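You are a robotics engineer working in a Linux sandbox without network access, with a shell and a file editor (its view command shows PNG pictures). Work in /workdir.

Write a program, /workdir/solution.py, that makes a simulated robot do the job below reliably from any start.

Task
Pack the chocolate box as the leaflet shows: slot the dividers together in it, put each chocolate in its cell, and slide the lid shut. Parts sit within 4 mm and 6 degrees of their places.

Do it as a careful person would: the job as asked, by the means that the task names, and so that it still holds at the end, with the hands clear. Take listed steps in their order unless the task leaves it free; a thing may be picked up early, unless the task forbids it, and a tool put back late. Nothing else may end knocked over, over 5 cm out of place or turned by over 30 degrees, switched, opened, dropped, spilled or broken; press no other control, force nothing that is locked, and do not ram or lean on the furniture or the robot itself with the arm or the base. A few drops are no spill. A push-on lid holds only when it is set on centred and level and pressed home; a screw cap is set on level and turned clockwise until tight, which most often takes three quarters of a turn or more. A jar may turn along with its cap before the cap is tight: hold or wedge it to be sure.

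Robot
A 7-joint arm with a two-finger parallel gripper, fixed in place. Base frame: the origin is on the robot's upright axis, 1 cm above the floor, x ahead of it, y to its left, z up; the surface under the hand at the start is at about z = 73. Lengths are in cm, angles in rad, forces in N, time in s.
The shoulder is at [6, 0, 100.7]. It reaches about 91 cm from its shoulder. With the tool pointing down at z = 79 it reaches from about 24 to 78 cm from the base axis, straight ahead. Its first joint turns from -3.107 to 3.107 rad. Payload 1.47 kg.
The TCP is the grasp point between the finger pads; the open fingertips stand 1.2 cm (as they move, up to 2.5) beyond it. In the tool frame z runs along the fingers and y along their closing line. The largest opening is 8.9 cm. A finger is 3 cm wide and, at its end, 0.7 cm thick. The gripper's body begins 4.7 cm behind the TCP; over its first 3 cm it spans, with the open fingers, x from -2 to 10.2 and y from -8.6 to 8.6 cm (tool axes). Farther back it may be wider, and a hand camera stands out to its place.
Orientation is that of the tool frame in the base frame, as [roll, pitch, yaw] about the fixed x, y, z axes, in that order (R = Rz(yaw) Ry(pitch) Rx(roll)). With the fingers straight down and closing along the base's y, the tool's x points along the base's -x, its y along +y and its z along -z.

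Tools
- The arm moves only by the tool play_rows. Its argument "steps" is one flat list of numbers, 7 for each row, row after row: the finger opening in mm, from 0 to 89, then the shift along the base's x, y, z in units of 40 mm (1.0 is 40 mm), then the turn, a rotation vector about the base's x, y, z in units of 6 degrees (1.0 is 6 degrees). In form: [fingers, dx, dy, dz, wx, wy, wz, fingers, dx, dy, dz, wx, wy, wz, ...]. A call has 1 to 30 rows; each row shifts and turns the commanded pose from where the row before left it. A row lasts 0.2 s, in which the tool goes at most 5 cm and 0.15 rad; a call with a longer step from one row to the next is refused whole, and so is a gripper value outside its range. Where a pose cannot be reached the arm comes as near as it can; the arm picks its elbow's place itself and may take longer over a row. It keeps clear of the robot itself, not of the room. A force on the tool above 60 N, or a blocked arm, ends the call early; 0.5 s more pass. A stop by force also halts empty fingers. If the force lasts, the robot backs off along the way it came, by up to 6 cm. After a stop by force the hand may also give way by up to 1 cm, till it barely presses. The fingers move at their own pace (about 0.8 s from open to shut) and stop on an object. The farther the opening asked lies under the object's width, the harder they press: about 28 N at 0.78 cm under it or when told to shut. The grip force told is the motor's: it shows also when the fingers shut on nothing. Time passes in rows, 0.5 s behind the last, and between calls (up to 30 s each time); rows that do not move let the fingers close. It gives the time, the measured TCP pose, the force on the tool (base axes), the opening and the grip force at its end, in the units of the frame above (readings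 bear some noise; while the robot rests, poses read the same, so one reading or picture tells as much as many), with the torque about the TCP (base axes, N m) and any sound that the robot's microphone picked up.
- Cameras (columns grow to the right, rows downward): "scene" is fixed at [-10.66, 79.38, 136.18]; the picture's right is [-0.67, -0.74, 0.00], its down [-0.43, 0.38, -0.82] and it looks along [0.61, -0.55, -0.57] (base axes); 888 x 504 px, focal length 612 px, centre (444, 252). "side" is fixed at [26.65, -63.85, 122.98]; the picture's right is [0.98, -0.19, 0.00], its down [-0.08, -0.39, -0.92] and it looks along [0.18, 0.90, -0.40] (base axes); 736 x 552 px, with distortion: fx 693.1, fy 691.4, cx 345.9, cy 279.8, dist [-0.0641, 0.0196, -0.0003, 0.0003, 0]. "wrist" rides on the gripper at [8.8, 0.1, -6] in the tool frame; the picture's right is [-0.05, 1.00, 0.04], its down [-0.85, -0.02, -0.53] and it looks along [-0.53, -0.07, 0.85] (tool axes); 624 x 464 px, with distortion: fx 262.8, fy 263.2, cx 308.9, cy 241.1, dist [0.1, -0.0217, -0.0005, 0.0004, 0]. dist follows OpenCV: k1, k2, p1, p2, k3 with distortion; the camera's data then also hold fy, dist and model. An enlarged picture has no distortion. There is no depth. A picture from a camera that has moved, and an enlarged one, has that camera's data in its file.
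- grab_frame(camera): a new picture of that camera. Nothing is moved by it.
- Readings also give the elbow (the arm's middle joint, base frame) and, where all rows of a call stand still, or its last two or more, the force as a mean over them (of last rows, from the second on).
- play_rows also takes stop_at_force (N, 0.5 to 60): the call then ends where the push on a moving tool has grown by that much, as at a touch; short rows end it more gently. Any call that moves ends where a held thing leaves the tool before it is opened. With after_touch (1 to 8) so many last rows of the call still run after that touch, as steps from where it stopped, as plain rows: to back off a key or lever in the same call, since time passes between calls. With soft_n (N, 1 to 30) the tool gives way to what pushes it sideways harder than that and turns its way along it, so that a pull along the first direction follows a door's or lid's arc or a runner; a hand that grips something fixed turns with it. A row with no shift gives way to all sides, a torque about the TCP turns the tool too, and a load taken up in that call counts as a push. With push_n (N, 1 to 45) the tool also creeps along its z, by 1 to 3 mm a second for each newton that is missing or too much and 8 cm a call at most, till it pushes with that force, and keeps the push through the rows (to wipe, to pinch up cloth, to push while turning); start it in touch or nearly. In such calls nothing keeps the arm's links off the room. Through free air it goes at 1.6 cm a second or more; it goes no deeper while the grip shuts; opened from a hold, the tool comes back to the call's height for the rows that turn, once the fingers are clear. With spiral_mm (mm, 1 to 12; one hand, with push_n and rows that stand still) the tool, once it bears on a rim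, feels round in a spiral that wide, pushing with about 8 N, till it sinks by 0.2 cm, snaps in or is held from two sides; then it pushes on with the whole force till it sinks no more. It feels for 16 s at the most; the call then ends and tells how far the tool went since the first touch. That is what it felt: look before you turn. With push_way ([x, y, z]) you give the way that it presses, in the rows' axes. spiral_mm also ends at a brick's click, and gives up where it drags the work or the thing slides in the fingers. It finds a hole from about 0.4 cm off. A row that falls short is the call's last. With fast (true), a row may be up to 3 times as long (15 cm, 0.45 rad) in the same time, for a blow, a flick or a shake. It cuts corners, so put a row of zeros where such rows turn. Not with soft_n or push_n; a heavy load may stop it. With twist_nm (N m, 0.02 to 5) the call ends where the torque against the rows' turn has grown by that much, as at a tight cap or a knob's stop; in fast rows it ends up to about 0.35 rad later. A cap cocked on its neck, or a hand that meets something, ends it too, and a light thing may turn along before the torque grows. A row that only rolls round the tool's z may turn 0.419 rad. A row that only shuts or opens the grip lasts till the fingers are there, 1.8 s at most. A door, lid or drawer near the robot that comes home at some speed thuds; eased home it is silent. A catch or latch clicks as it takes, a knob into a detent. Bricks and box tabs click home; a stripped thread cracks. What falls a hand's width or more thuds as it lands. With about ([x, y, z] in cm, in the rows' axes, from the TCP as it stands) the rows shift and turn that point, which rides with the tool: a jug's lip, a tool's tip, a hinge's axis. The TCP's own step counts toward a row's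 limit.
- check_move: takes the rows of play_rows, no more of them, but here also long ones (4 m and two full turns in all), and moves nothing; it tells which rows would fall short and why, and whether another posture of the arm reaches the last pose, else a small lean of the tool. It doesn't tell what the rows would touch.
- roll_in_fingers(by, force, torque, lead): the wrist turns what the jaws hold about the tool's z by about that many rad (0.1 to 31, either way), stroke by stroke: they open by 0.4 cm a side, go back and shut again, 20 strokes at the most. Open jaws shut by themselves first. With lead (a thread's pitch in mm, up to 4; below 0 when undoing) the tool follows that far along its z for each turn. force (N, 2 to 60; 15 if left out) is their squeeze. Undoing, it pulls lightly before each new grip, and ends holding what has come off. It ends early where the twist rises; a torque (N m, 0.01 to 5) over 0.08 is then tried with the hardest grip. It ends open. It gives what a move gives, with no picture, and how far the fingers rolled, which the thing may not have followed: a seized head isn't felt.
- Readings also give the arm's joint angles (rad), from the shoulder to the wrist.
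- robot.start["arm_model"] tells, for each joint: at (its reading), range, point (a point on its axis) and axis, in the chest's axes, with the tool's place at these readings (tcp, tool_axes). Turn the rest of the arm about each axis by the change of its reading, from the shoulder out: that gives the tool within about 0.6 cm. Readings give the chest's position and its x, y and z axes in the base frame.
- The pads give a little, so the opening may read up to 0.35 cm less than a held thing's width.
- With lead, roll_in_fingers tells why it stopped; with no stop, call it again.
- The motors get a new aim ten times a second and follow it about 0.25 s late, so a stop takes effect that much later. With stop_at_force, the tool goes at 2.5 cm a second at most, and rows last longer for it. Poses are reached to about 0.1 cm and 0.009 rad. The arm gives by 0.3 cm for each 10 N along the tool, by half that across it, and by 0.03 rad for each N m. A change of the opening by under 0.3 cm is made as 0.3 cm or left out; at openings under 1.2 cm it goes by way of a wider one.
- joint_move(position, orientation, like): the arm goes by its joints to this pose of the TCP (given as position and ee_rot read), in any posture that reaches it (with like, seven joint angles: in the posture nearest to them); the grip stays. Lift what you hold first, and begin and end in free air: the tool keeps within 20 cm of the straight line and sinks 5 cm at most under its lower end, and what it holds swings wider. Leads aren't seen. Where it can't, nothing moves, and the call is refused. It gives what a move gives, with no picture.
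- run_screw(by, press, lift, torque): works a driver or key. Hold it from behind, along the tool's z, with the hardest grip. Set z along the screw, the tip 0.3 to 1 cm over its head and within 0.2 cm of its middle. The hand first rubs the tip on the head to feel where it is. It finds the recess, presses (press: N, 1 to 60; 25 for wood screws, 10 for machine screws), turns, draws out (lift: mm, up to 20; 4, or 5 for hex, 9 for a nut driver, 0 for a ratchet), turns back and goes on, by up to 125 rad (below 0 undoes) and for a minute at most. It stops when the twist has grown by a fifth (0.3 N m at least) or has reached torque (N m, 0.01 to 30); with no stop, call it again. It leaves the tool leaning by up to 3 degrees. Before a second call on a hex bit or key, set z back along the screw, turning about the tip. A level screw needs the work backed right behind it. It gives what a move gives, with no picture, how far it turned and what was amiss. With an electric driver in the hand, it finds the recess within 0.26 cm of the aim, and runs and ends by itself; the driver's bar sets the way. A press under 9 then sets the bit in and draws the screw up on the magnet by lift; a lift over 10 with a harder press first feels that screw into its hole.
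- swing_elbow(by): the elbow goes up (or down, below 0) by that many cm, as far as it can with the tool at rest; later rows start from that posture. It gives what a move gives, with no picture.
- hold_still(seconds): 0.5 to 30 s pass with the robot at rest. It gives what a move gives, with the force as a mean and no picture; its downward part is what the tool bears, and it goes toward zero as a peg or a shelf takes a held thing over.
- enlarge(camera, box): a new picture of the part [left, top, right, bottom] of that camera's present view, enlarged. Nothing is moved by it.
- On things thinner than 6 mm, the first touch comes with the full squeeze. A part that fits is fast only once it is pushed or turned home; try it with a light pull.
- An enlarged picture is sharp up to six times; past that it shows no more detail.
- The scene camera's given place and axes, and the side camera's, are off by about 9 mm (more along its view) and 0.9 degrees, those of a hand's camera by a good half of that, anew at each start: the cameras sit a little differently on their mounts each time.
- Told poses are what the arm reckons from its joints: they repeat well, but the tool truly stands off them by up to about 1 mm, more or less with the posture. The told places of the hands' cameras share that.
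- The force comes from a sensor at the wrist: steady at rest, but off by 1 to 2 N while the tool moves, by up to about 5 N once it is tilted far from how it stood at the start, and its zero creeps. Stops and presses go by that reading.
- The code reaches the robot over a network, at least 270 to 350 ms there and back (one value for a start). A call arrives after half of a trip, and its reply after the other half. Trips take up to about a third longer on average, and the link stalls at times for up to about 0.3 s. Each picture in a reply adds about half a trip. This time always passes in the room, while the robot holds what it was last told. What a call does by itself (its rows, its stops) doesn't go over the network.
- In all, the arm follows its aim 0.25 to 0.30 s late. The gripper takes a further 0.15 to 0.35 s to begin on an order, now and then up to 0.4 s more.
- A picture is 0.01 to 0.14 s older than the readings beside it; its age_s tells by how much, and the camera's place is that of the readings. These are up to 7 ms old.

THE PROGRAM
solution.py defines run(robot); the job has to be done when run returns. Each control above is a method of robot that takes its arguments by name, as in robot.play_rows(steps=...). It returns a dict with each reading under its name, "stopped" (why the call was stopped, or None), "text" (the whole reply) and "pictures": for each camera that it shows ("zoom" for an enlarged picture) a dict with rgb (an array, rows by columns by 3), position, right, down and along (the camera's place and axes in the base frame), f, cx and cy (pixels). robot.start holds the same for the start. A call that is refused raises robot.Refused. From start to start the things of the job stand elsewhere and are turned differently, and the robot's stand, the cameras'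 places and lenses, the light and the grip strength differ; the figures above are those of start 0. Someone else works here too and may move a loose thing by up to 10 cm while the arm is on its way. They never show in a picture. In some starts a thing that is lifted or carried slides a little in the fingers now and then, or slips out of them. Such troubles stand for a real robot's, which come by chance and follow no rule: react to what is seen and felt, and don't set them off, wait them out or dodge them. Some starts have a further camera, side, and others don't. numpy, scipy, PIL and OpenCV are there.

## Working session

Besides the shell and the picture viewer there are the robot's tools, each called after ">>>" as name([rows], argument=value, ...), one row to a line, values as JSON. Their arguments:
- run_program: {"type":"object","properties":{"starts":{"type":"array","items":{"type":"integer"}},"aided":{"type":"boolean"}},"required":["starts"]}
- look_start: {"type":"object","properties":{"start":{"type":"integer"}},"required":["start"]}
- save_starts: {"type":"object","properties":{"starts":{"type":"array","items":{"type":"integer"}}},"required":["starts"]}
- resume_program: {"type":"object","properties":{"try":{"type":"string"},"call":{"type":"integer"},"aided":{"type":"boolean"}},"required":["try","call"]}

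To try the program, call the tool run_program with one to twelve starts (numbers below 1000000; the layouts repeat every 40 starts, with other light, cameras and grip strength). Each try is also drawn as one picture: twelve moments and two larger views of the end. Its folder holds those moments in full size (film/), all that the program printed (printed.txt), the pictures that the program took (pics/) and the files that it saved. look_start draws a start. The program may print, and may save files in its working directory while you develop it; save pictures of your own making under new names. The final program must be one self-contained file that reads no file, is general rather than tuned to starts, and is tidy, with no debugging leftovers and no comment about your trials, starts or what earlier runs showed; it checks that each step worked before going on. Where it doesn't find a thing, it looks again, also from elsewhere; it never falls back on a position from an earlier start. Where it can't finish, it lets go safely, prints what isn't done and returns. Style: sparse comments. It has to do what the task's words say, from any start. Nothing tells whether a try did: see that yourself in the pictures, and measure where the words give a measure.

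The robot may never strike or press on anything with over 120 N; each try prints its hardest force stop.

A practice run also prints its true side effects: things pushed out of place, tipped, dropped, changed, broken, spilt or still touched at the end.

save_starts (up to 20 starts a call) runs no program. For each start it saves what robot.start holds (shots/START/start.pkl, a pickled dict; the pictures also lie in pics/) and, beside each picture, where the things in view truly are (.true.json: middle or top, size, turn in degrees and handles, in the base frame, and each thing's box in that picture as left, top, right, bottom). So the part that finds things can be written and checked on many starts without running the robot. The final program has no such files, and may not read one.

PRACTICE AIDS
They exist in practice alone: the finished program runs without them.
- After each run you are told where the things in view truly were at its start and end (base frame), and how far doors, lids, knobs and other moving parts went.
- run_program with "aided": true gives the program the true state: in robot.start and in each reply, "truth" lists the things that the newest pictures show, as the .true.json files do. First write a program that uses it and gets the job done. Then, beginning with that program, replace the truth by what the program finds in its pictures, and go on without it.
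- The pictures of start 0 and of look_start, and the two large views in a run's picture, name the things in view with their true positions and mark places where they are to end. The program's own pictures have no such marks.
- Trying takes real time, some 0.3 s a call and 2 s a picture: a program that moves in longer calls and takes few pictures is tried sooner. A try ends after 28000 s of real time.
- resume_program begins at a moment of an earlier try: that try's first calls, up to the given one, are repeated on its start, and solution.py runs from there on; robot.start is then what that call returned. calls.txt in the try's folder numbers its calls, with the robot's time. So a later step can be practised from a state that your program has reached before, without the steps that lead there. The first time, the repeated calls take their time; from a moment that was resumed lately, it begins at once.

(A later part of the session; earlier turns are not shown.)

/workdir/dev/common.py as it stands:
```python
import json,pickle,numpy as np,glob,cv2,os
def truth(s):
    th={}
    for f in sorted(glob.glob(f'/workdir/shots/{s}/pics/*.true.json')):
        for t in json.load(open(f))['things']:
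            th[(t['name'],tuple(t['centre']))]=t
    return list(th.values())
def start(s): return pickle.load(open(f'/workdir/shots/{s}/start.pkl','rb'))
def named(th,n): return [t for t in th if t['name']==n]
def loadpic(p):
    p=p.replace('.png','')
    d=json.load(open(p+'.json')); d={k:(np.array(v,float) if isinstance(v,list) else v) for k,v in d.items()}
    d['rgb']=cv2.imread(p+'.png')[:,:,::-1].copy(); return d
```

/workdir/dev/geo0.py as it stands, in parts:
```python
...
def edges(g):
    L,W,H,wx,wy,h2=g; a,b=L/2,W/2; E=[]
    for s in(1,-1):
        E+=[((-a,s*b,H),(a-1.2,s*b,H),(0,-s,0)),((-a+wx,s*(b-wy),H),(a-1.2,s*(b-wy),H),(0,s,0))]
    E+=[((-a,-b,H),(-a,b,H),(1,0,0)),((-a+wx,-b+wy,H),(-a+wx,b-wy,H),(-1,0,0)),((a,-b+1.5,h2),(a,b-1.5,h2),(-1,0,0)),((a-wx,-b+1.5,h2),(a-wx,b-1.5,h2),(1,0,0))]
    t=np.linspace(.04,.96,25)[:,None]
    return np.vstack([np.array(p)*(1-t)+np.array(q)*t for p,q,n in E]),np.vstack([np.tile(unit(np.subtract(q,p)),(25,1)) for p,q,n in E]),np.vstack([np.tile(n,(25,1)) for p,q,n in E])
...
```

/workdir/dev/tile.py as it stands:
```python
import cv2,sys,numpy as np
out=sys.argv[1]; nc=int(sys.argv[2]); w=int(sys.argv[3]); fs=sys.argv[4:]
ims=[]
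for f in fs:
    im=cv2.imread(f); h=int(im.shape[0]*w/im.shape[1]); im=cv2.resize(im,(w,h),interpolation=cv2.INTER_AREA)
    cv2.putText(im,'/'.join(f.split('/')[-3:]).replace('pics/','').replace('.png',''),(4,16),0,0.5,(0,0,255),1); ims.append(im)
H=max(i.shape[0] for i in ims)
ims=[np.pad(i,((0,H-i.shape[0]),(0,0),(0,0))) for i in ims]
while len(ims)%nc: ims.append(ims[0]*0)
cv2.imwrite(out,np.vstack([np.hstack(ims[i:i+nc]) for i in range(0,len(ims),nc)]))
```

View /workdir/viz/a.png

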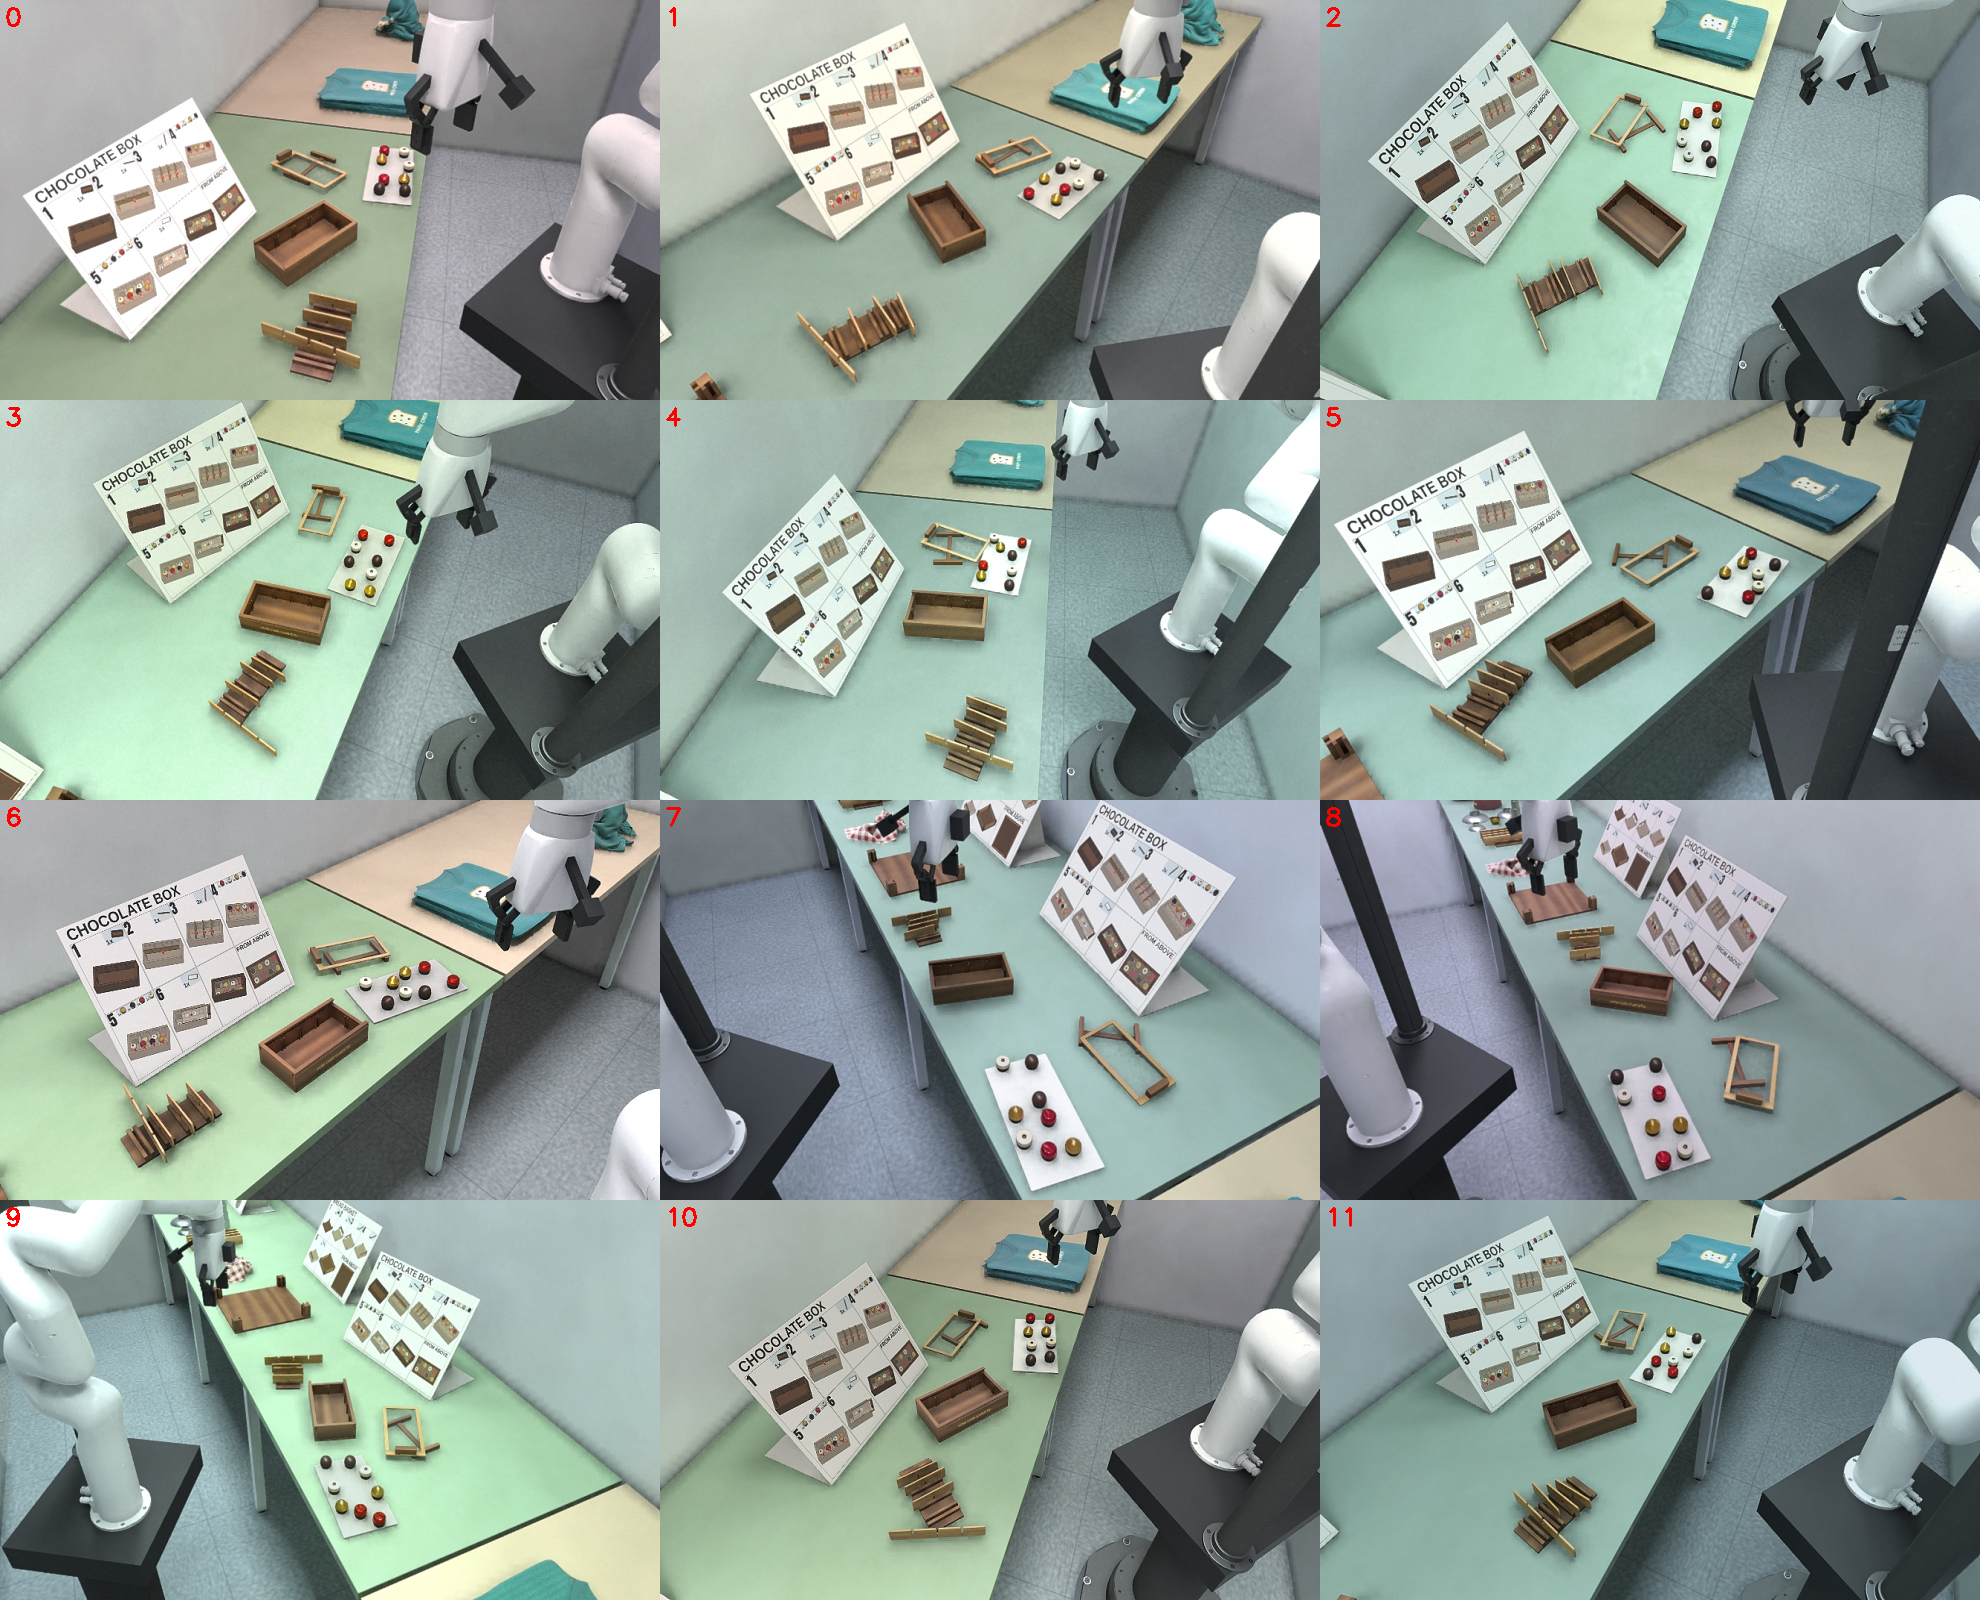

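View /workdir/viz/m.png

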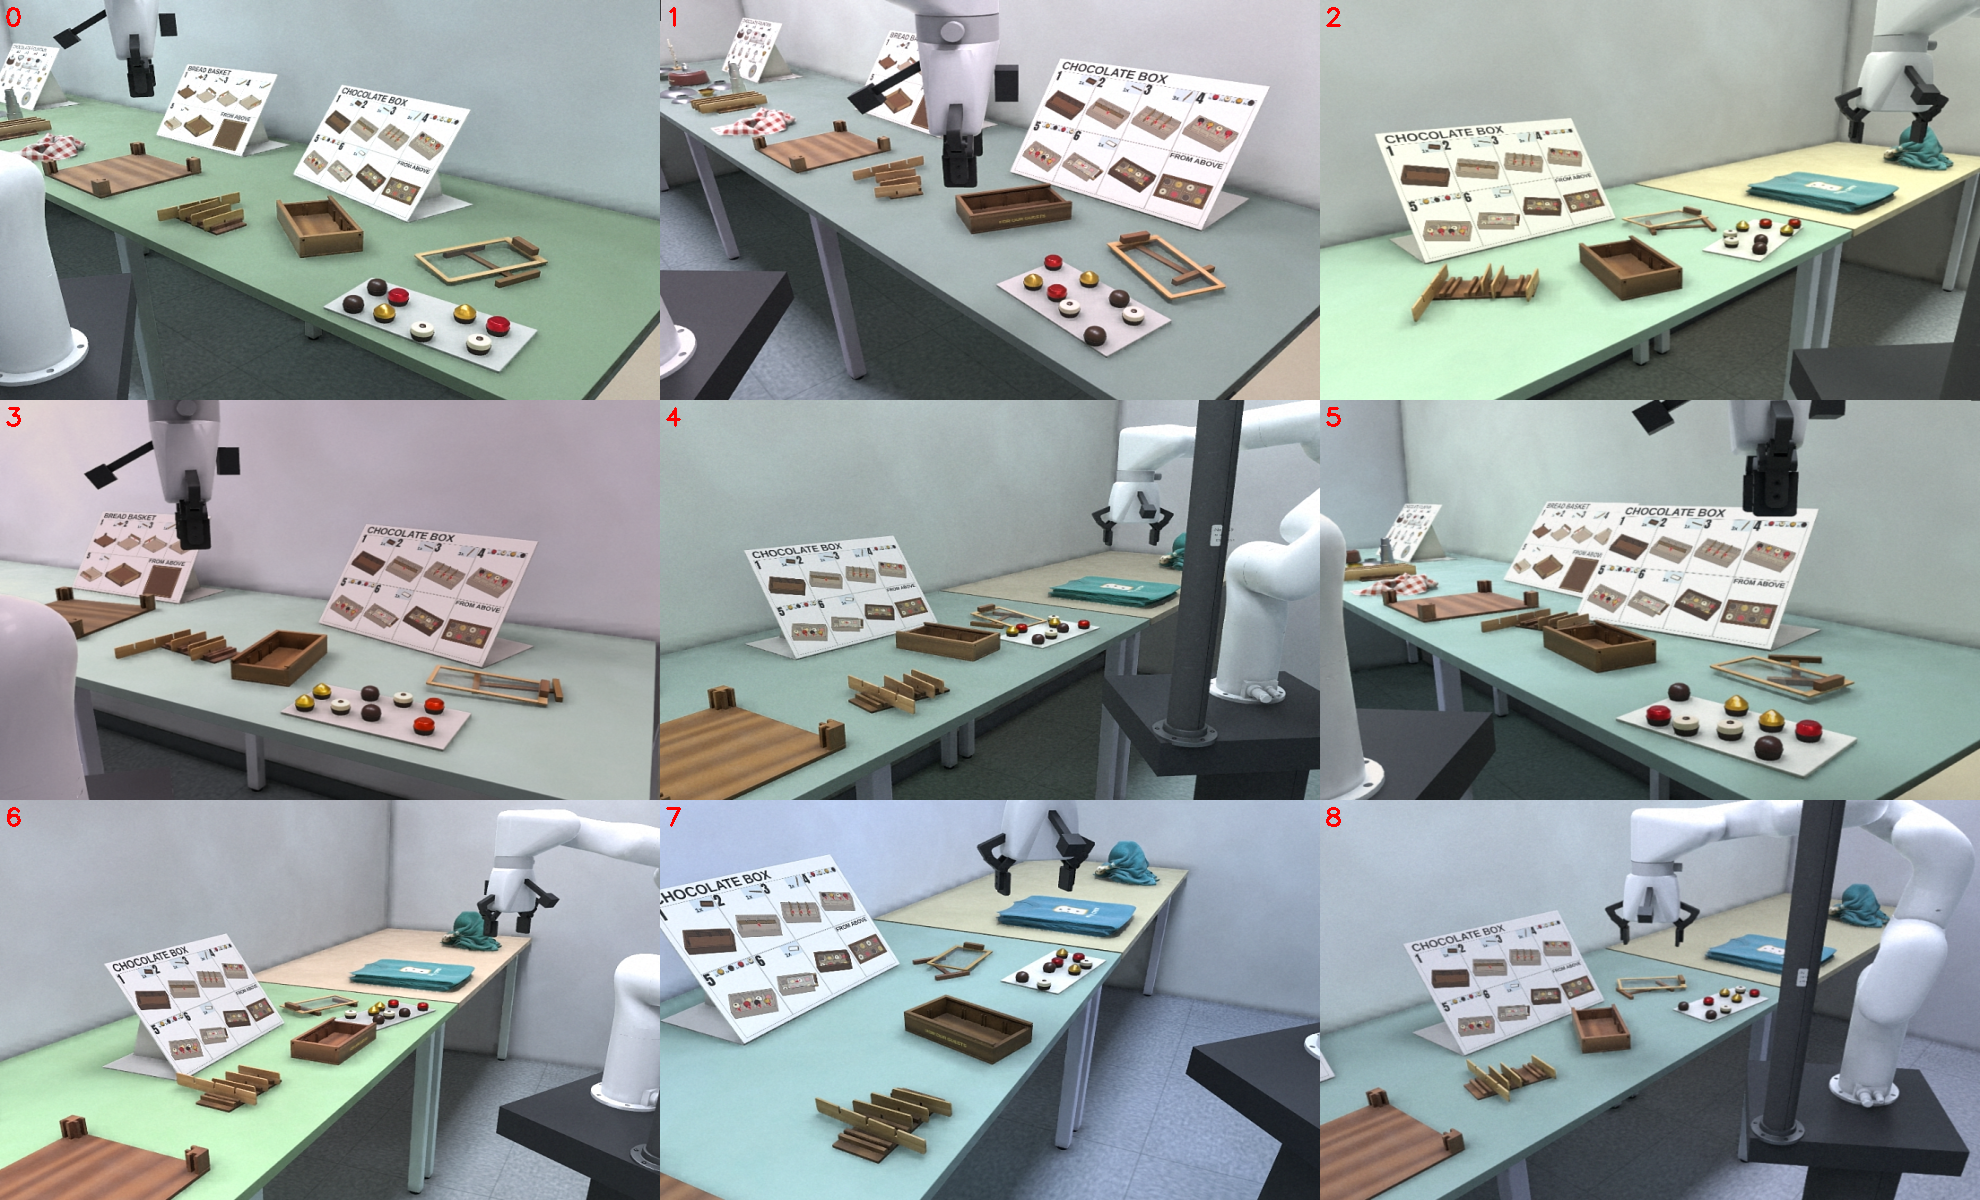

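View /workdir/viz/m2.png

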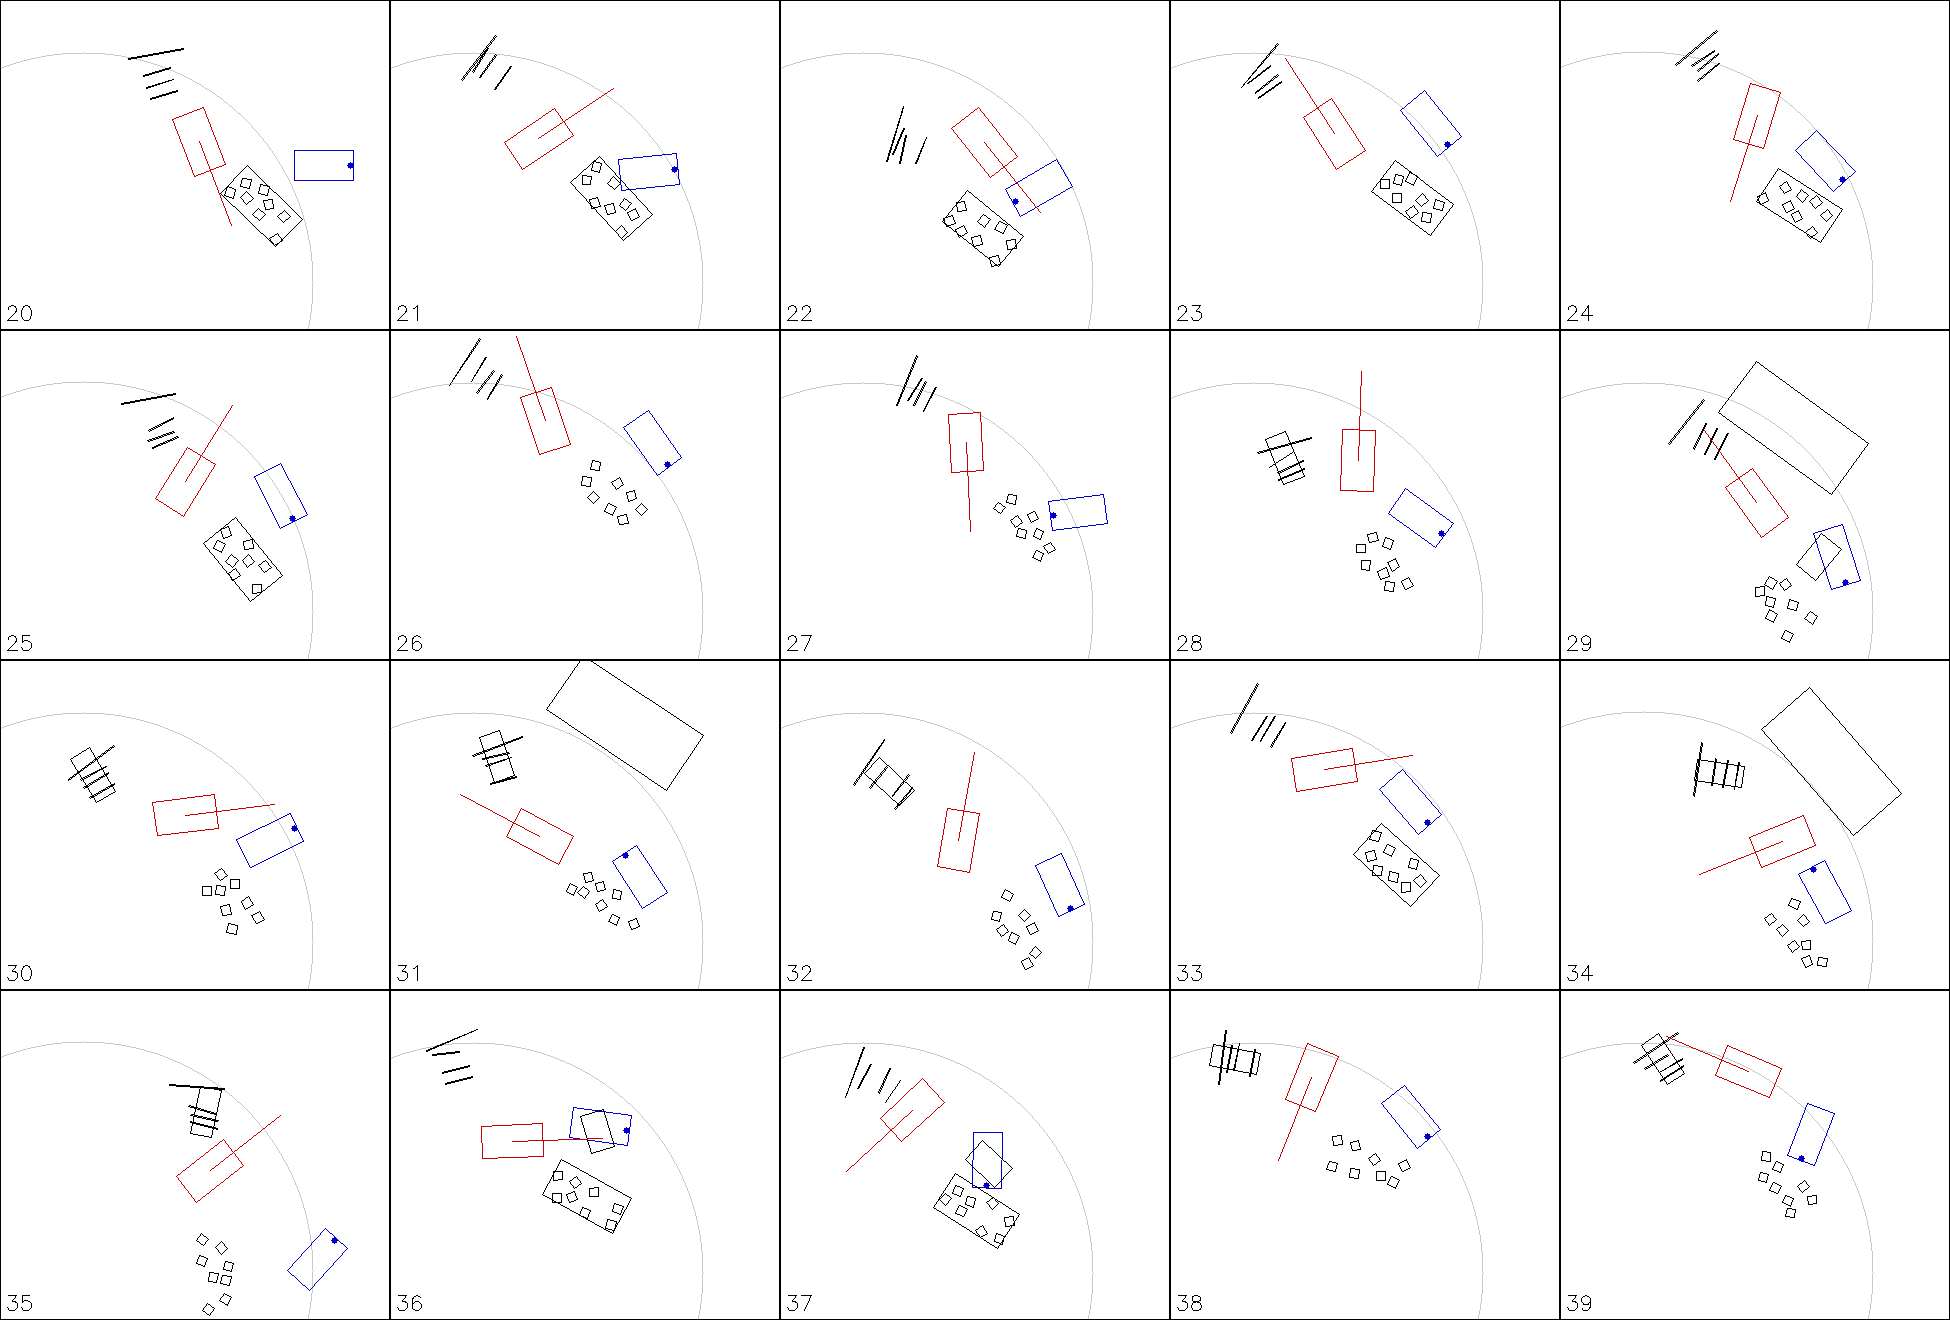

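```bash
cd /workdir && df -h . | tail -1; ls runs; ls runs/003_start0/pics runs/004_start0/pics | grep png | tr '\n' ' '; cd dev; python - <<'E'
from common import *
for s in range(0,40,1):
    d=start(s); th=truth(s); sh=np.array([6,0]); c=d['pictures']['scene']
    p=np.array(c['position']); a=np.array(c['along']); q=p+a*(74-p[2])/a[2]
    az=lambda v:int(np.degrees(np.arctan2(v[1],v[0]-6)))
    A=[az(t['centre']) for t in th]
    print(s,'hand',az(d['position']),int(np.hypot(d['position'][0]-6,d['position'][1])),int(d['position'][2]),'scene',az(q),'box',az(named(th,'chocolate box')[0]['centre']),min(A),max(A),end=' | ' if s%2==0 else '\n')
print(d['arm_model'])
E
```

```text
/dev/vda        252G  1.9G   80G   3% /
003_start0
004_start0
005_start0
006_start0
007_start0
008_start0
000_scene.png 000_side.png 000_wrist.png 001_zoom.png 002_zoom.png 003_zoom.png 004_zoom.png 005_zoom.png 006_zoom.png 007_zoom.png 008_zoom.png 009_zoom.png 010_zoom.png 011_zoom.png 013_zoom.png 014_zoom.png 015_zoom.png 000_scene.png 000_side.png 000_wrist.png 022_zoom.png 023_wrist.png 025_zoom.png 026_wrist.png 029_zoom.png 030_wrist.png 032_zoom.png 033_wrist.png 036_zoom.png 037_wrist.png 0 hand 61 32 107 scene 22 box 38 -10 65 | 1 hand 9 40 103 scene 33 box 44 4 75
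2 hand 3 34 102 scene 38 box 47 5 67 | 3 hand 63 34 104 scene 55 box 61 28 82
4 hand 15 37 101 scene 48 box 55 18 88 | 5 hand 6 40 105 scene 50 box 69 12 90
6 hand -3 33 105 scene 18 box 29 -6 56 | 7 hand 58 50 102 scene 55 box 62 17 85
8 hand 77 42 105 scene 67 box 70 21 96 | 9 hand 74 43 104 scene 48 box 42 3 65
10 hand 28 40 105 scene 47 box 50 7 80 | 11 hand 21 30 104 scene 29 box 43 4 67
12 hand 40 48 105 scene 58 box 69 34 91 | 13 hand 10 42 101 scene 42 box 47 16 86
14 hand 10 40 103 scene 46 box 62 30 84 | 15 hand 5 33 108 scene 43 box 57 5 89
16 hand 26 32 109 scene 48 box 51 2 77 | 17 hand -4 42 105 scene 17 box 23 -14 59
18 hand 81 38 104 scene 61 box 53 5 81 | 19 hand 6 44 103 scene 38 box 62 19 92
20 hand 14 40 101 scene 40 box 50 12 72 | 21 hand 9 35 107 scene 47 box 65 18 88
22 hand 4 33 108 scene 43 box 49 9 77 | 23 hand 58 32 100 scene 60 box 61 20 88
24 hand 4 31 108 scene 56 box 55 16 77 | 25 hand 5 31 107 scene 52 box 51 7 72
26 hand 99 36 103 scene 70 box 69 31 91 | 27 hand 66 35 109 scene 57 box 58 17 79
28 hand 62 46 108 scene 46 box 55 10 79 | 29 hand 37 47 107 scene 41 box 43 -9 77
30 hand 54 34 107 scene 56 box 50 5 87 | 31 hand 61 46 104 scene 58 box 57 6 83
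32 hand 60 35 104 scene 49 box 46 -7 88 | 33 hand 20 33 108 scene 63 box 67 19 92
34 hand 46 49 110 scene 27 box 35 -6 72 | 35 hand 56 36 105 scene 22 box 38 -16 58
36 hand 57 34 103 scene 62 box 73 18 97 | 37 hand 63 41 101 scene 54 box 73 13 92
38 hand 88 41 107 scene 73 box 73 32 98 | 39 hand 91 37 102 scene 65 box 62 21 86
{'at': [1.57882, -0.3646, 0.01728, 2.22599, 0.00663, 1.28037, -1.54776], 'range': [[-3.05433, 3.05433], [-2.02458, 2.05949], [-3.05433, 3.05433], [-0.05236, 3.15905], [-3.05433, 3.05433], [-1.65806, 3.10669], [-3.05433, 3.05433]], 'point': [[6.0, 0.0, 0.0], [6.0, 0.0, 0.0], [6.08, -10.45, 27.37], [5.95, -5.54, 29.25], [5.12, 29.48, 26.85], [5.12, 29.48, 26.85], [4.95, 37.08, 17.15]], 'axis': [[0.0, 0.0, 1.0], [-1.0, -0.008, 0.0], [0.0029, -0.3565, 0.9343], [-0.9997, -0.0242, -0.0062], [-0.0214, 0.9578, -0.2866], [-0.9998, -0.0222, 0.0002], [-0.0002, -0.0002, -1.0]], 'slides': [False, False, False, False, False, False, False], 'tcp': [4.95, 37.08, 2.17], 'tool_axes': [[-1.0, 0.0009, 0.0002], [0.0009, 1.0, -0.0002], [-0.0002, -0.0002, -1.0]]}
```

```bash
cd /workdir && ls runs/005_start0/*.jpg | tr '\n' ' ' | sed 's/runs.005_start0.//g'
```

```text
x00_box.jpg x01_boxz.jpg x02_box.jpg x03_boxz.jpg x04_box.jpg x05_boxz.jpg x06_box.jpg x07_boxz.jpg x08_box.jpg x09_boxz.jpg x10_box.jpg x11_boxz.jpg x12_box.jpg x13_boxz.jpg x14_box.jpg x15_boxz.jpg x16_box.jpg x17_boxz.jpg x18_lidz.jpg x19_lidz.jpg x20_lidz.jpg x21_lidz.jpg x22_chocz.jpg x23_chocz.jpg x24_chocz.jpg x25_finger.jpg x26_finger.jpg x27_fingerw.jpg x28_finger.jpg x29_finger.jpg x30_fingerw.jpg x31_finger.jpg x32_finger.jpg x33_fingerw.jpg x34_finger.jpg x35_finger.jpg x36_fingerw.jpg x37_finger.jpg x38_finger.jpg x39_fingerw.jpg x40_divz.jpg x41_divz.jpg x42_divz.jpg x43_divz.jpg 
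```

```bash
cd /workdir && R=runs/005_start0; python dev/tile.py viz/a.png 4 490 runs/003_start0/pics/001_zoom.png runs/003_start0/pics/002_zoom.png $R/x00_box.jpg $R/x05_boxz.jpg $R/x18_lidz.jpg $R/x20_lidz.jpg $R/x22_chocz.jpg $R/x23_chocz.jpg $R/x40_divz.jpg $R/x41_divz.jpg $R/x42_divz.jpg runs/004_start0/pics/022_zoom.png
```

```text
(no output)
```

View /workdir/viz/a.png

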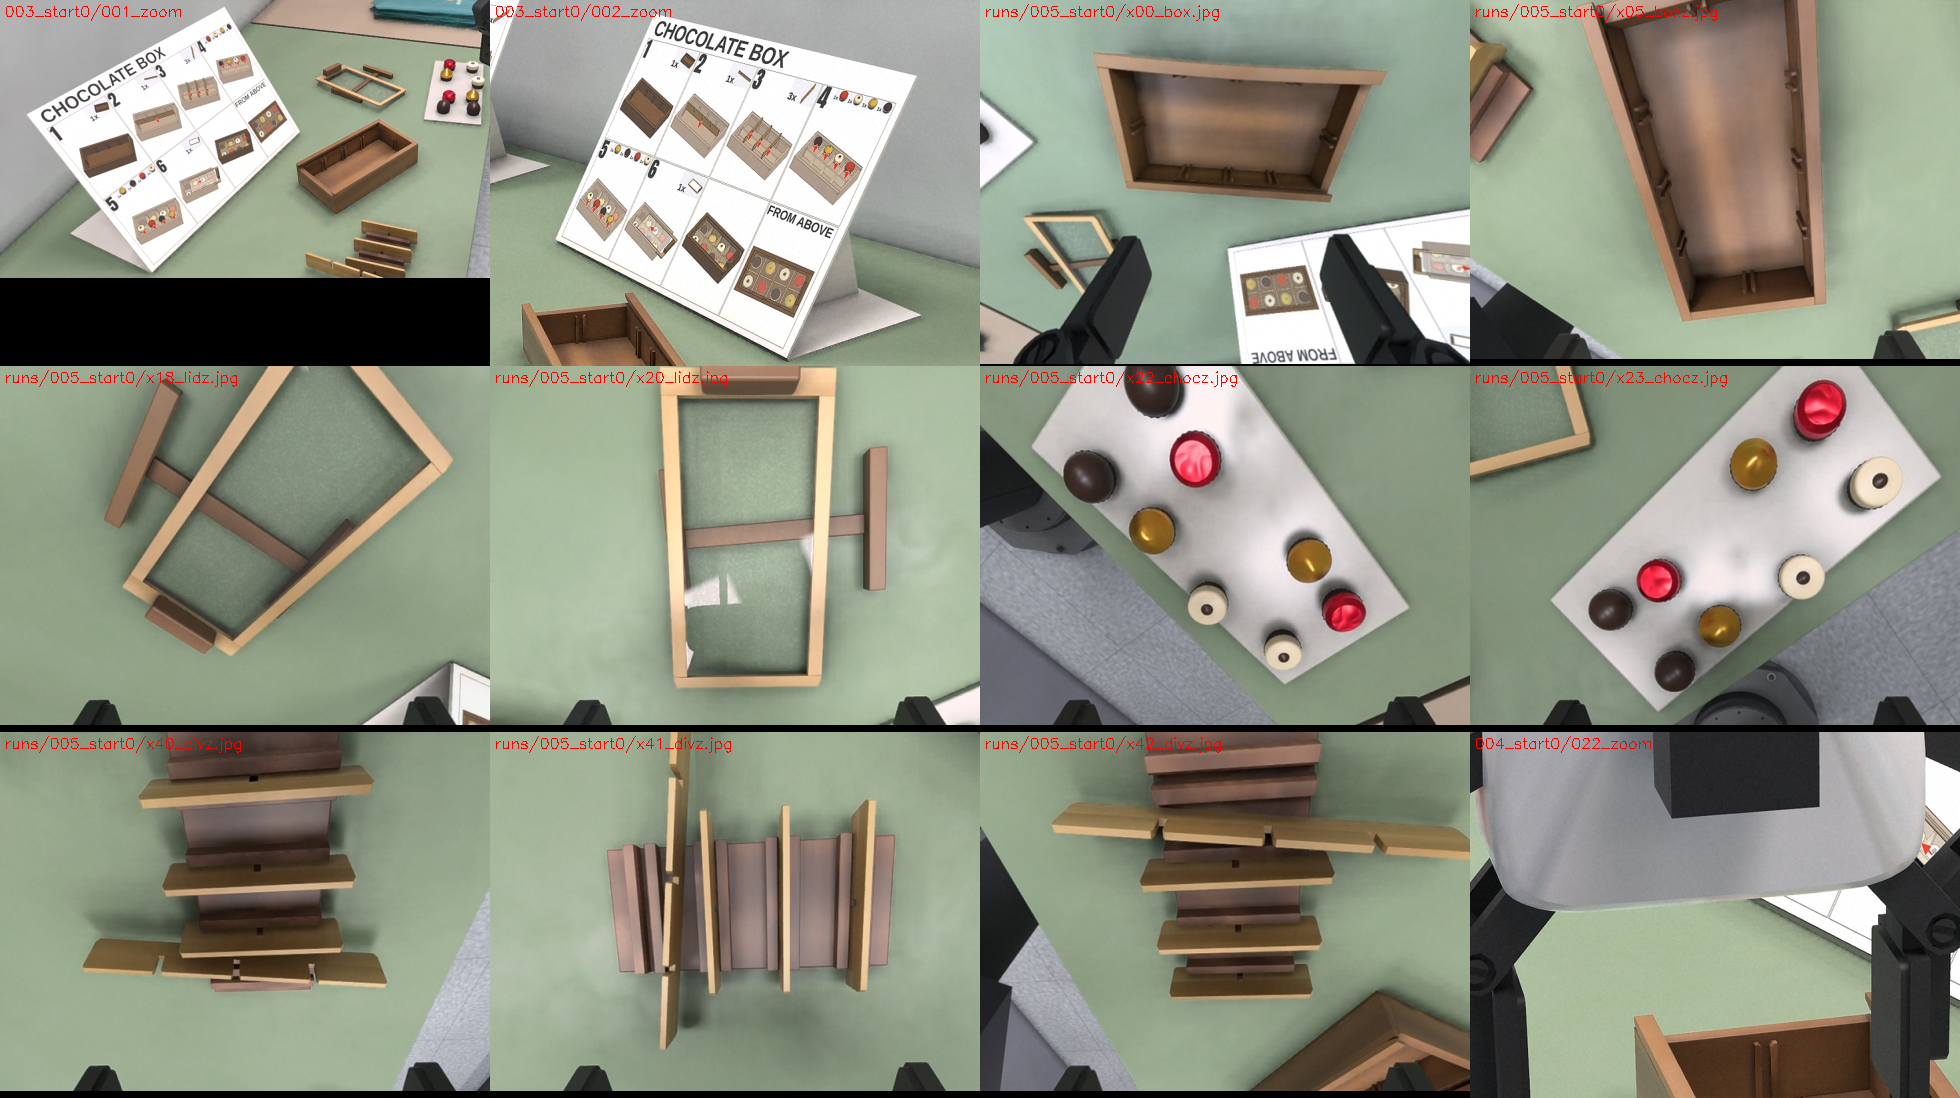

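```bash
cd /workdir && cat > src/a_base.py <<'E'
"""Packs the chocolate box: dividers, chocolates as the leaflet's chart shows, then the lid."""
import copy
import itertools
import math
from functools import cached_property

import cv2
import numpy as np
from scipy import ndimage
from scipy.spatial.transform import Rotation

X, Y, Z = np.eye(3)
DEG = math.pi / 180


class Trouble(Exception):
    """A step that did not work."""


# ---------------------------------------------------------------- geometry

def vec(*values):
    return np.array(values, float)


def unit(v):
    return v / (np.linalg.norm(v, axis=-1, keepdims=True) + 1e-12)


def norm(v):
    return float(np.linalg.norm(v))


def flat(v):
    return v * vec(1, 1, 0)


def wrap(angle, period=2 * math.pi):
    return (angle + period / 2) % period - period / 2


def heading(v):
    return math.atan2(v[1], v[0])


def toward(angle):
    return np.stack([np.cos(angle), np.sin(angle), np.zeros_like(angle)], -1)


def turn(rotvec):
    return cv2.Rodrigues(np.asarray(rotvec, float))[0]


def turn_of(matrix):
    return Rotation.from_matrix(matrix).as_rotvec()


def turn_between(a, b):
    axis = np.cross(a, b)
    return unit(axis) * math.atan2(norm(axis), a @ b)


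def lattice(xs, ys, zs=(0,)):
    return np.array(list(itertools.product(xs, ys, zs)), float)


def ring(centre, radius, count=16):
    return centre + radius * toward(np.arange(count) * 2 * math.pi / count)


class Pose:
    """A rigid placement; `a @ b` chains placements and `a(points)` maps points."""

    def __init__(self, p=(0, 0, 0), R=np.eye(3)):
        self.p, self.R = np.array(p, float), np.array(R, float)
        self.x, self.y, self.z = self.R.T

    def __matmul__(self, other):
        return Pose(self(other.p), self.R @ other.R)

    def __call__(self, points):
        return np.asarray(points, float) @ self.R.T + self.p

    def inv(self):
        return Pose(-self.p @ self.R, self.R.T)

    def moved(self, shift):
        return Pose(self.p + shift, self.R)

    def nudged(self, six):
        return self @ Pose(six[:3], turn(six[3:6]))

    def reversed(self):
        return self @ level((0, 0, 0), math.pi)

    def gap(self, other):
        return norm(self.p - other.p), norm(turn_of(self.R @ other.R.T))

    def blend(self, other, share):
        return Pose(self.p + share * (other.p - self.p),
                    turn(share * turn_of(other.R @ self.R.T)) @ self.R)

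    @property
    def yaw(self):
        return heading(self.x)

    @property
    def tilt(self):
        return math.acos(min(1.0, abs(self.z[2])))


def level(p, yaw):
    return Pose(p, turn(Z * yaw))


def pointing_down(yaw):
    return turn(Z * yaw) @ np.diag([1.0, -1.0, -1.0])


class Outline:
    """Points on a thing's edges, each with a stretch of edge and the way into the thing."""

    def __init__(self, points, along, inward, layer="wood"):
        self.points, self.along, self.inward, self.layer = points, along, inward, layer

    @classmethod
    def of(cls, edges, spacing=0.6, layer="wood"):
        rows = []
        for start, end, inward in edges:
            span = np.subtract(end, start)
            count = max(2, round(norm(span) / spacing))
            rows += [(start + span * (i + 0.5) / count, span / count, inward) for i in range(count)]
        return cls(*np.array(rows, float).transpose(1, 0, 2), layer)

    def at(self, pose, scale=1.0):
        return Outline(pose(self.points * scale), scale * self.along @ pose.R.T,
                       self.inward @ pose.R.T, self.layer)

    def part(self, keep):
        return Outline(self.points[keep], self.along[keep], self.inward[keep], self.layer)


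def mirrored(edges, axis):
    flip = 1 - 2 * axis
    return edges + [tuple(flip * v for v in edge) for edge in edges]


E
cat > src/c_view.py <<'E'
# ---------------------------------------------------------------- pictures

class View:
    """A picture together with the place of the camera that took it."""

    def __init__(self, picture, correction=Pose()):
        self.rgb = picture["rgb"]
        u, _, vt = np.linalg.svd(np.c_[picture["right"], picture["down"], picture["along"]])
        self.pose = Pose(picture["position"], u @ vt) @ correction
        self.focal = vec(picture["f"], picture.get("fy", picture["f"]))
        self.centre = vec(picture["cx"], picture["cy"])
        self.dist = np.array(picture.get("dist", np.zeros(5)), float)
        self.size = vec(*self.rgb.shape[1::-1])
        self.colour = cv2.GaussianBlur(self.rgb.astype(np.float32), (0, 0), 0.7)
        self.wood = self.colour @ np.float32([2, -1, -0.4])
        self.ink = -self.colour.min(2)

    def placed(self, pose):
        other = copy.copy(self)
        other.pose = pose
        return other

    def project(self, points):
        q = (points - self.pose.p) @ self.pose.R
        x, y = np.moveaxis(q[..., :2] / np.maximum(q[..., 2:], 0.1), -1, 0)
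        k1, k2, p1, p2, k3 = self.dist
        r = np.minimum(x * x + y * y, 2.5)
        gain = 1 + r * (k1 + r * (k2 + r * k3)) + 2 * np.clip(p1 * y + p2 * x, -0.1, 0.1)
        return np.stack([x * gain + p2 * r, y * gain + p1 * r], -1) * self.focal + self.centre

    def rays(self, pixels):
        shown = ((np.asarray(pixels, float) - self.centre) / self.focal).reshape(-1, 1, 2)
        true = cv2.undistortPoints(shown, np.eye(3), self.dist).reshape(-1, 2)
        return np.c_[true, np.ones(len(true))] @ self.pose.R.T

    def on_level(self, pixels, height):
        rays = self.rays(pixels)
        return self.pose.p + rays * (height - self.pose.p[2]) / np.minimum(rays[:, 2:], -1e-3)

    def density(self, points):
        """Pixels to the centimetre at these points."""
        return self.focal[0] / np.maximum((points - self.pose.p) @ self.pose.z, 1)

    def shows(self, points):
        pixels = self.project(points)
        return ((pixels > 1) & (pixels < self.size - 2)).all(-1)

    def read(self, layer, pixels):
        """The layer's values at these pixels; NaN outside the picture."""
        grid = np.clip(pixels, -9, 9999).astype(np.float32).reshape(len(pixels), -1, 2)
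        values = cv2.remap(layer, grid, None, cv2.INTER_LINEAR, borderValue=(np.nan,) * 4)
        return values.reshape(pixels.shape[:-1] + layer.shape[2:])

    def sample(self, layer, points):
        return self.read(layer, self.project(points))


class Marks:
    """The picture's edges that lie within `reach` cm of an outline's points."""

    def __init__(self, view, outline, reach):
        pixels = view.project(outline.points)
        along = (view.project(outline.points + 0.1 * outline.along) - pixels) * 10
        inward = view.project(outline.points + 0.01 * outline.inward) - pixels
        normal = unit(along[:, ::-1] * (-1, 1))
        self.normal = normal * np.where((inward * normal).sum(1) < 0, -1, 1)[:, None]
        self.density = view.density(outline.points)
        step = np.maximum(reach * self.density, 1.5) / 12
        across = np.arange(-12, 13) * step[:, None]
        half = np.clip(step, 0.8, None)[:, None]

        def profile(offsets):
            spots = (pixels[:, None, None] + offsets[..., None, None] * self.normal[:, None, None]
                     + np.linspace(-0.4, 0.4, 5)[:, None] * along[:, None, None])
            return view.read(getattr(view, outline.layer), spots).mean(2)

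        rise = profile(across + half) - profile(across - half)
        if rise.ndim == 3:
            rise = np.linalg.norm(rise, axis=2)
        self.seen = np.isfinite(rise).all(1)
        rise = np.nan_to_num(rise)
        before, here, after = rise[:, :-2], rise[:, 1:-1], rise[:, 2:]
        peaks = np.where((here >= before) & (here >= after), here, 0)
        best = np.arange(len(rise)), (peaks * (1 - 0.5 * np.linspace(-1, 1, 23) ** 2)).argmax(1)
        fine = 0.5 * (before - after)[best] / np.minimum((before + after - 2 * here)[best], -1e-6)
        self.pixels = pixels + ((best[1] - 11 + fine) * step)[:, None] * self.normal
        self.found = self.seen & (peaks[best] > 5)

    def errors(self, view, outline):
        return ((view.project(outline.points) - self.pixels) * self.normal).sum(1) / self.density


def adjust(scene, slack, reaches):
    """The numbers, each within about its slack, for which scene(numbers) best fits the edges.

    scene(numbers) lists pairs of a view and an outline."""
    slack = np.array(slack, float)
    x = np.zeros(len(slack))
    for reach in reaches:
        marks = [Marks(view, outline, reach) for view, outline in scene(x * slack)]
        found = np.concatenate([m.found for m in marks])
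        noise = np.hypot(reach / 6, 0.25 / np.concatenate([m.density for m in marks]))

        def errors(at):
            pairs = zip(marks, scene(at * slack))
            return np.concatenate([m.errors(*pair) for m, pair in pairs]) * found / noise

        start, base = x, errors(x)
        slopes = np.array([(errors(x + 1e-3 * e) - base) * 1e3 if free else 0 * base
                           for e, free in zip(np.eye(len(x)), slack)])
        for _ in range(8):
            left = base + (x - start) @ slopes
            weighted = slopes / (1 + left ** 2) / 4
            x = x - np.linalg.solve(weighted @ slopes.T + np.eye(len(x)), weighted @ left + x)
    return x * slack


def support(pairs, tolerance=0.07):
    """The share of the outlines' points in view that lie on an edge."""
    hits = seen = total = 0
    for view, outline in pairs:
        marks = Marks(view, outline, 3 * tolerance)
        near = abs(marks.errors(view, outline)) < np.maximum(tolerance, 0.6 / marks.density)
        hits, seen = hits + (marks.found & near).sum(), seen + marks.seen.sum()
        total += len(near)
    return hits / max(seen, 0.3 * total)


def fit(outline, scale, pose, views, slack, reaches=(0.6, 0.4, 0.25, 0.15, 0.1)):
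    """The pose near the given one at which the outline fits the views, and its support."""
    def scene(x):
        placed = outline.at(pose.nudged(x), scale)
        return [(view, placed) for view in views]

    best = adjust(scene, slack, reaches)
    return pose.nudged(best), support(scene(best))


class Plan:
    """A level square grid, for looking at pictures as if from straight above."""

    def __init__(self, centre, radius, cell):
        self.cell, self.corner = cell, flat(centre) - (radius, radius, 0)
        steps = np.arange(int(2 * radius / cell) + 1) * cell
        self.ground = self.corner + steps[None, :, None] * X + steps[:, None, None] * Y

    def picture(self, view, layer, height):
        return view.sample(layer, self.ground + height * Z)

    def index(self, points):
        """Rows and columns of these points, kept inside the grid."""
        at = np.rint((points - self.corner)[..., 1::-1] / self.cell).astype(int)
        return tuple(np.moveaxis(np.clip(at, 0, len(self.ground) - 1), -1, 0))

    def slopes(self, views, height, soft):
        """The mean direction in which the views turn more wood-coloured."""
        total = count = 0
        for view in views:
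            wood = cv2.GaussianBlur(self.picture(view, view.wood, height), (0, 0), 0.7)
            slope = np.dstack(np.gradient(wood)[::-1])
            size = np.linalg.norm(slope, axis=2, keepdims=True)
            total, count = total + np.nan_to_num(slope / (size + soft)), count + np.isfinite(size)
        return np.float32(total / np.maximum(count, 1))

    def match(self, slopes, outline):
        half = int(abs(outline.points[:, :2]).max() / self.cell) + 3
        stencil = np.zeros((2 * half + 1, 2 * half + 1, 2), np.float32)
        at = outline.points[:, :2] / self.cell + half
        for corner in itertools.product((0, 1), (0, 1)):
            cell = np.floor(at).astype(int) + corner
            share = (1 - abs(at - cell)).prod(1, keepdims=True) / len(at)
            np.add.at(stencil, (cell[:, 1], cell[:, 0]), share * outline.inward[:, :2])
        return sum(cv2.filter2D(slopes[..., i], -1, stencil[..., i], borderType=cv2.BORDER_CONSTANT)
                   for i in (0, 1))

    def peaks(self, score, count, apart):
        top = score == ndimage.maximum_filter(score, int(2 * apart / self.cell) + 1)
        return sorted(zip(*np.nonzero(top & (score > 0))), key=lambda at: -score[at])[:count]

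    def search(self, views, outline, scale, heights, yaws, count, apart=2.0, soft=8):
        """The likeliest level poses of an outline whose origin lies at one of these heights."""
        score = np.zeros(self.ground.shape[:2], np.float32)
        choice = np.zeros(score.shape + (2,))
        for height in heights:
            slopes = self.slopes(views, height + scale * np.median(outline.points[:, 2]), soft)
            for yaw in yaws:
                match = self.match(slopes, outline.at(level((0, 0, 0), yaw), scale))
                choice[match > score] = height, yaw
                score = np.maximum(score, match)
        return [level(self.ground[at] + choice[at][0] * Z, choice[at][1])
                for at in self.peaks(score, count, apart)]


E
cat > dev/lib.py <<'E'
import sys,glob,time
for f in sorted(glob.glob('/workdir/src/[a-y]_*.py')): exec(compile(open(f).read(),f,'exec'))
from common import *
def sheet(ims,nc,out='/workdir/viz/m.png'):
    rows=[]
    for i in range(0,len(ims),nc):
        H=max(m.shape[0] for m in ims[i:i+nc]); rows.append(np.hstack([np.pad(m,((0,H-m.shape[0]+3),(0,3),(0,0))) for m in ims[i:i+nc]]))
    W=max(r.shape[1] for r in rows); cv2.imwrite(out,np.vstack([np.pad(r,((0,0),(0,W-r.shape[1]),(0,0))) for r in rows]))
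def draw(v,pts=(),text='',w=480,crop=None):
    im=v.rgb[:,:,::-1].copy(); o=vec(0,0)
    if crop is not None:
        u=v.project(np.array(crop)); a=np.clip(u.min(0),0,v.size-9).astype(int); b=np.clip(u.max(0),a+8,v.size).astype(int); im=im[a[1]:b[1],a[0]:b[0]]; o=a
    k=w/max(im.shape[1],im.shape[0]); im=cv2.resize(im,None,fx=k,fy=k,interpolation=cv2.INTER_AREA if k<1 else cv2.INTER_CUBIC)
    for i,P in enumerate(pts):
        for u in (v.project(np.array(P).reshape(-1,3))-o+.5)*k-.5:
            if abs(u).max()<5000: cv2.circle(im,tuple(int(round(c*8)) for c in u),9,[(255,0,0),(0,0,255),(255,0,255),(255,255,0),(0,255,0)][i%5],-1,cv2.LINE_AA,3)
    cv2.putText(im,str(text),(3,14),0,.5,(0,0,255),1,cv2.LINE_AA); return im
def ortho(v,pose,xr,yr,ppc,text=''):
    xs=np.arange(xr[0],xr[1],1/ppc); ys=np.arange(yr[1],yr[0],-1/ppc)
    im=np.nan_to_num(v.sample(v.rgb.astype(np.float32),pose(xs[None,:,None]*X+ys[:,None,None]*Y)))[:,:,::-1].astype(np.uint8).copy()
    cv2.putText(im,str(text),(3,14),0,.5,(0,0,255),1,cv2.LINE_AA); return im
E
cd dev && python - <<'E'
from lib import *
ims=[]
for s in range(40):
    th=truth(s); L=[t for t in th if 'leaf' in t['name'] or t['size'][0]>35]
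    if L: print(s,[(t['name'],t['centre'],t['size'],t['yaw'],t.get('foot_top_z')) for t in L], named(th,'chocolate box')[0]['size'])
E
```

```text
29 [('chocolate box leaflet', [53.0, 57.5, 87.7], [43.4, 19.9, 27.4], -36.0, [74.0, 101.4])] [19.3, 10.5, 4.6]
31 [('chocolate box leaflet', [53.5, 68.7, 87.9], [45.2, 20.7, 28.5], -34.0, [73.6, 102.2])] [18.3, 10.0, 4.4]
34 [('chocolate box leaflet', [64.9, 56.4, 88.6], [43.8, 20.1, 27.6], -49.0, [74.8, 102.4])] [18.4, 10.0, 4.4]
```

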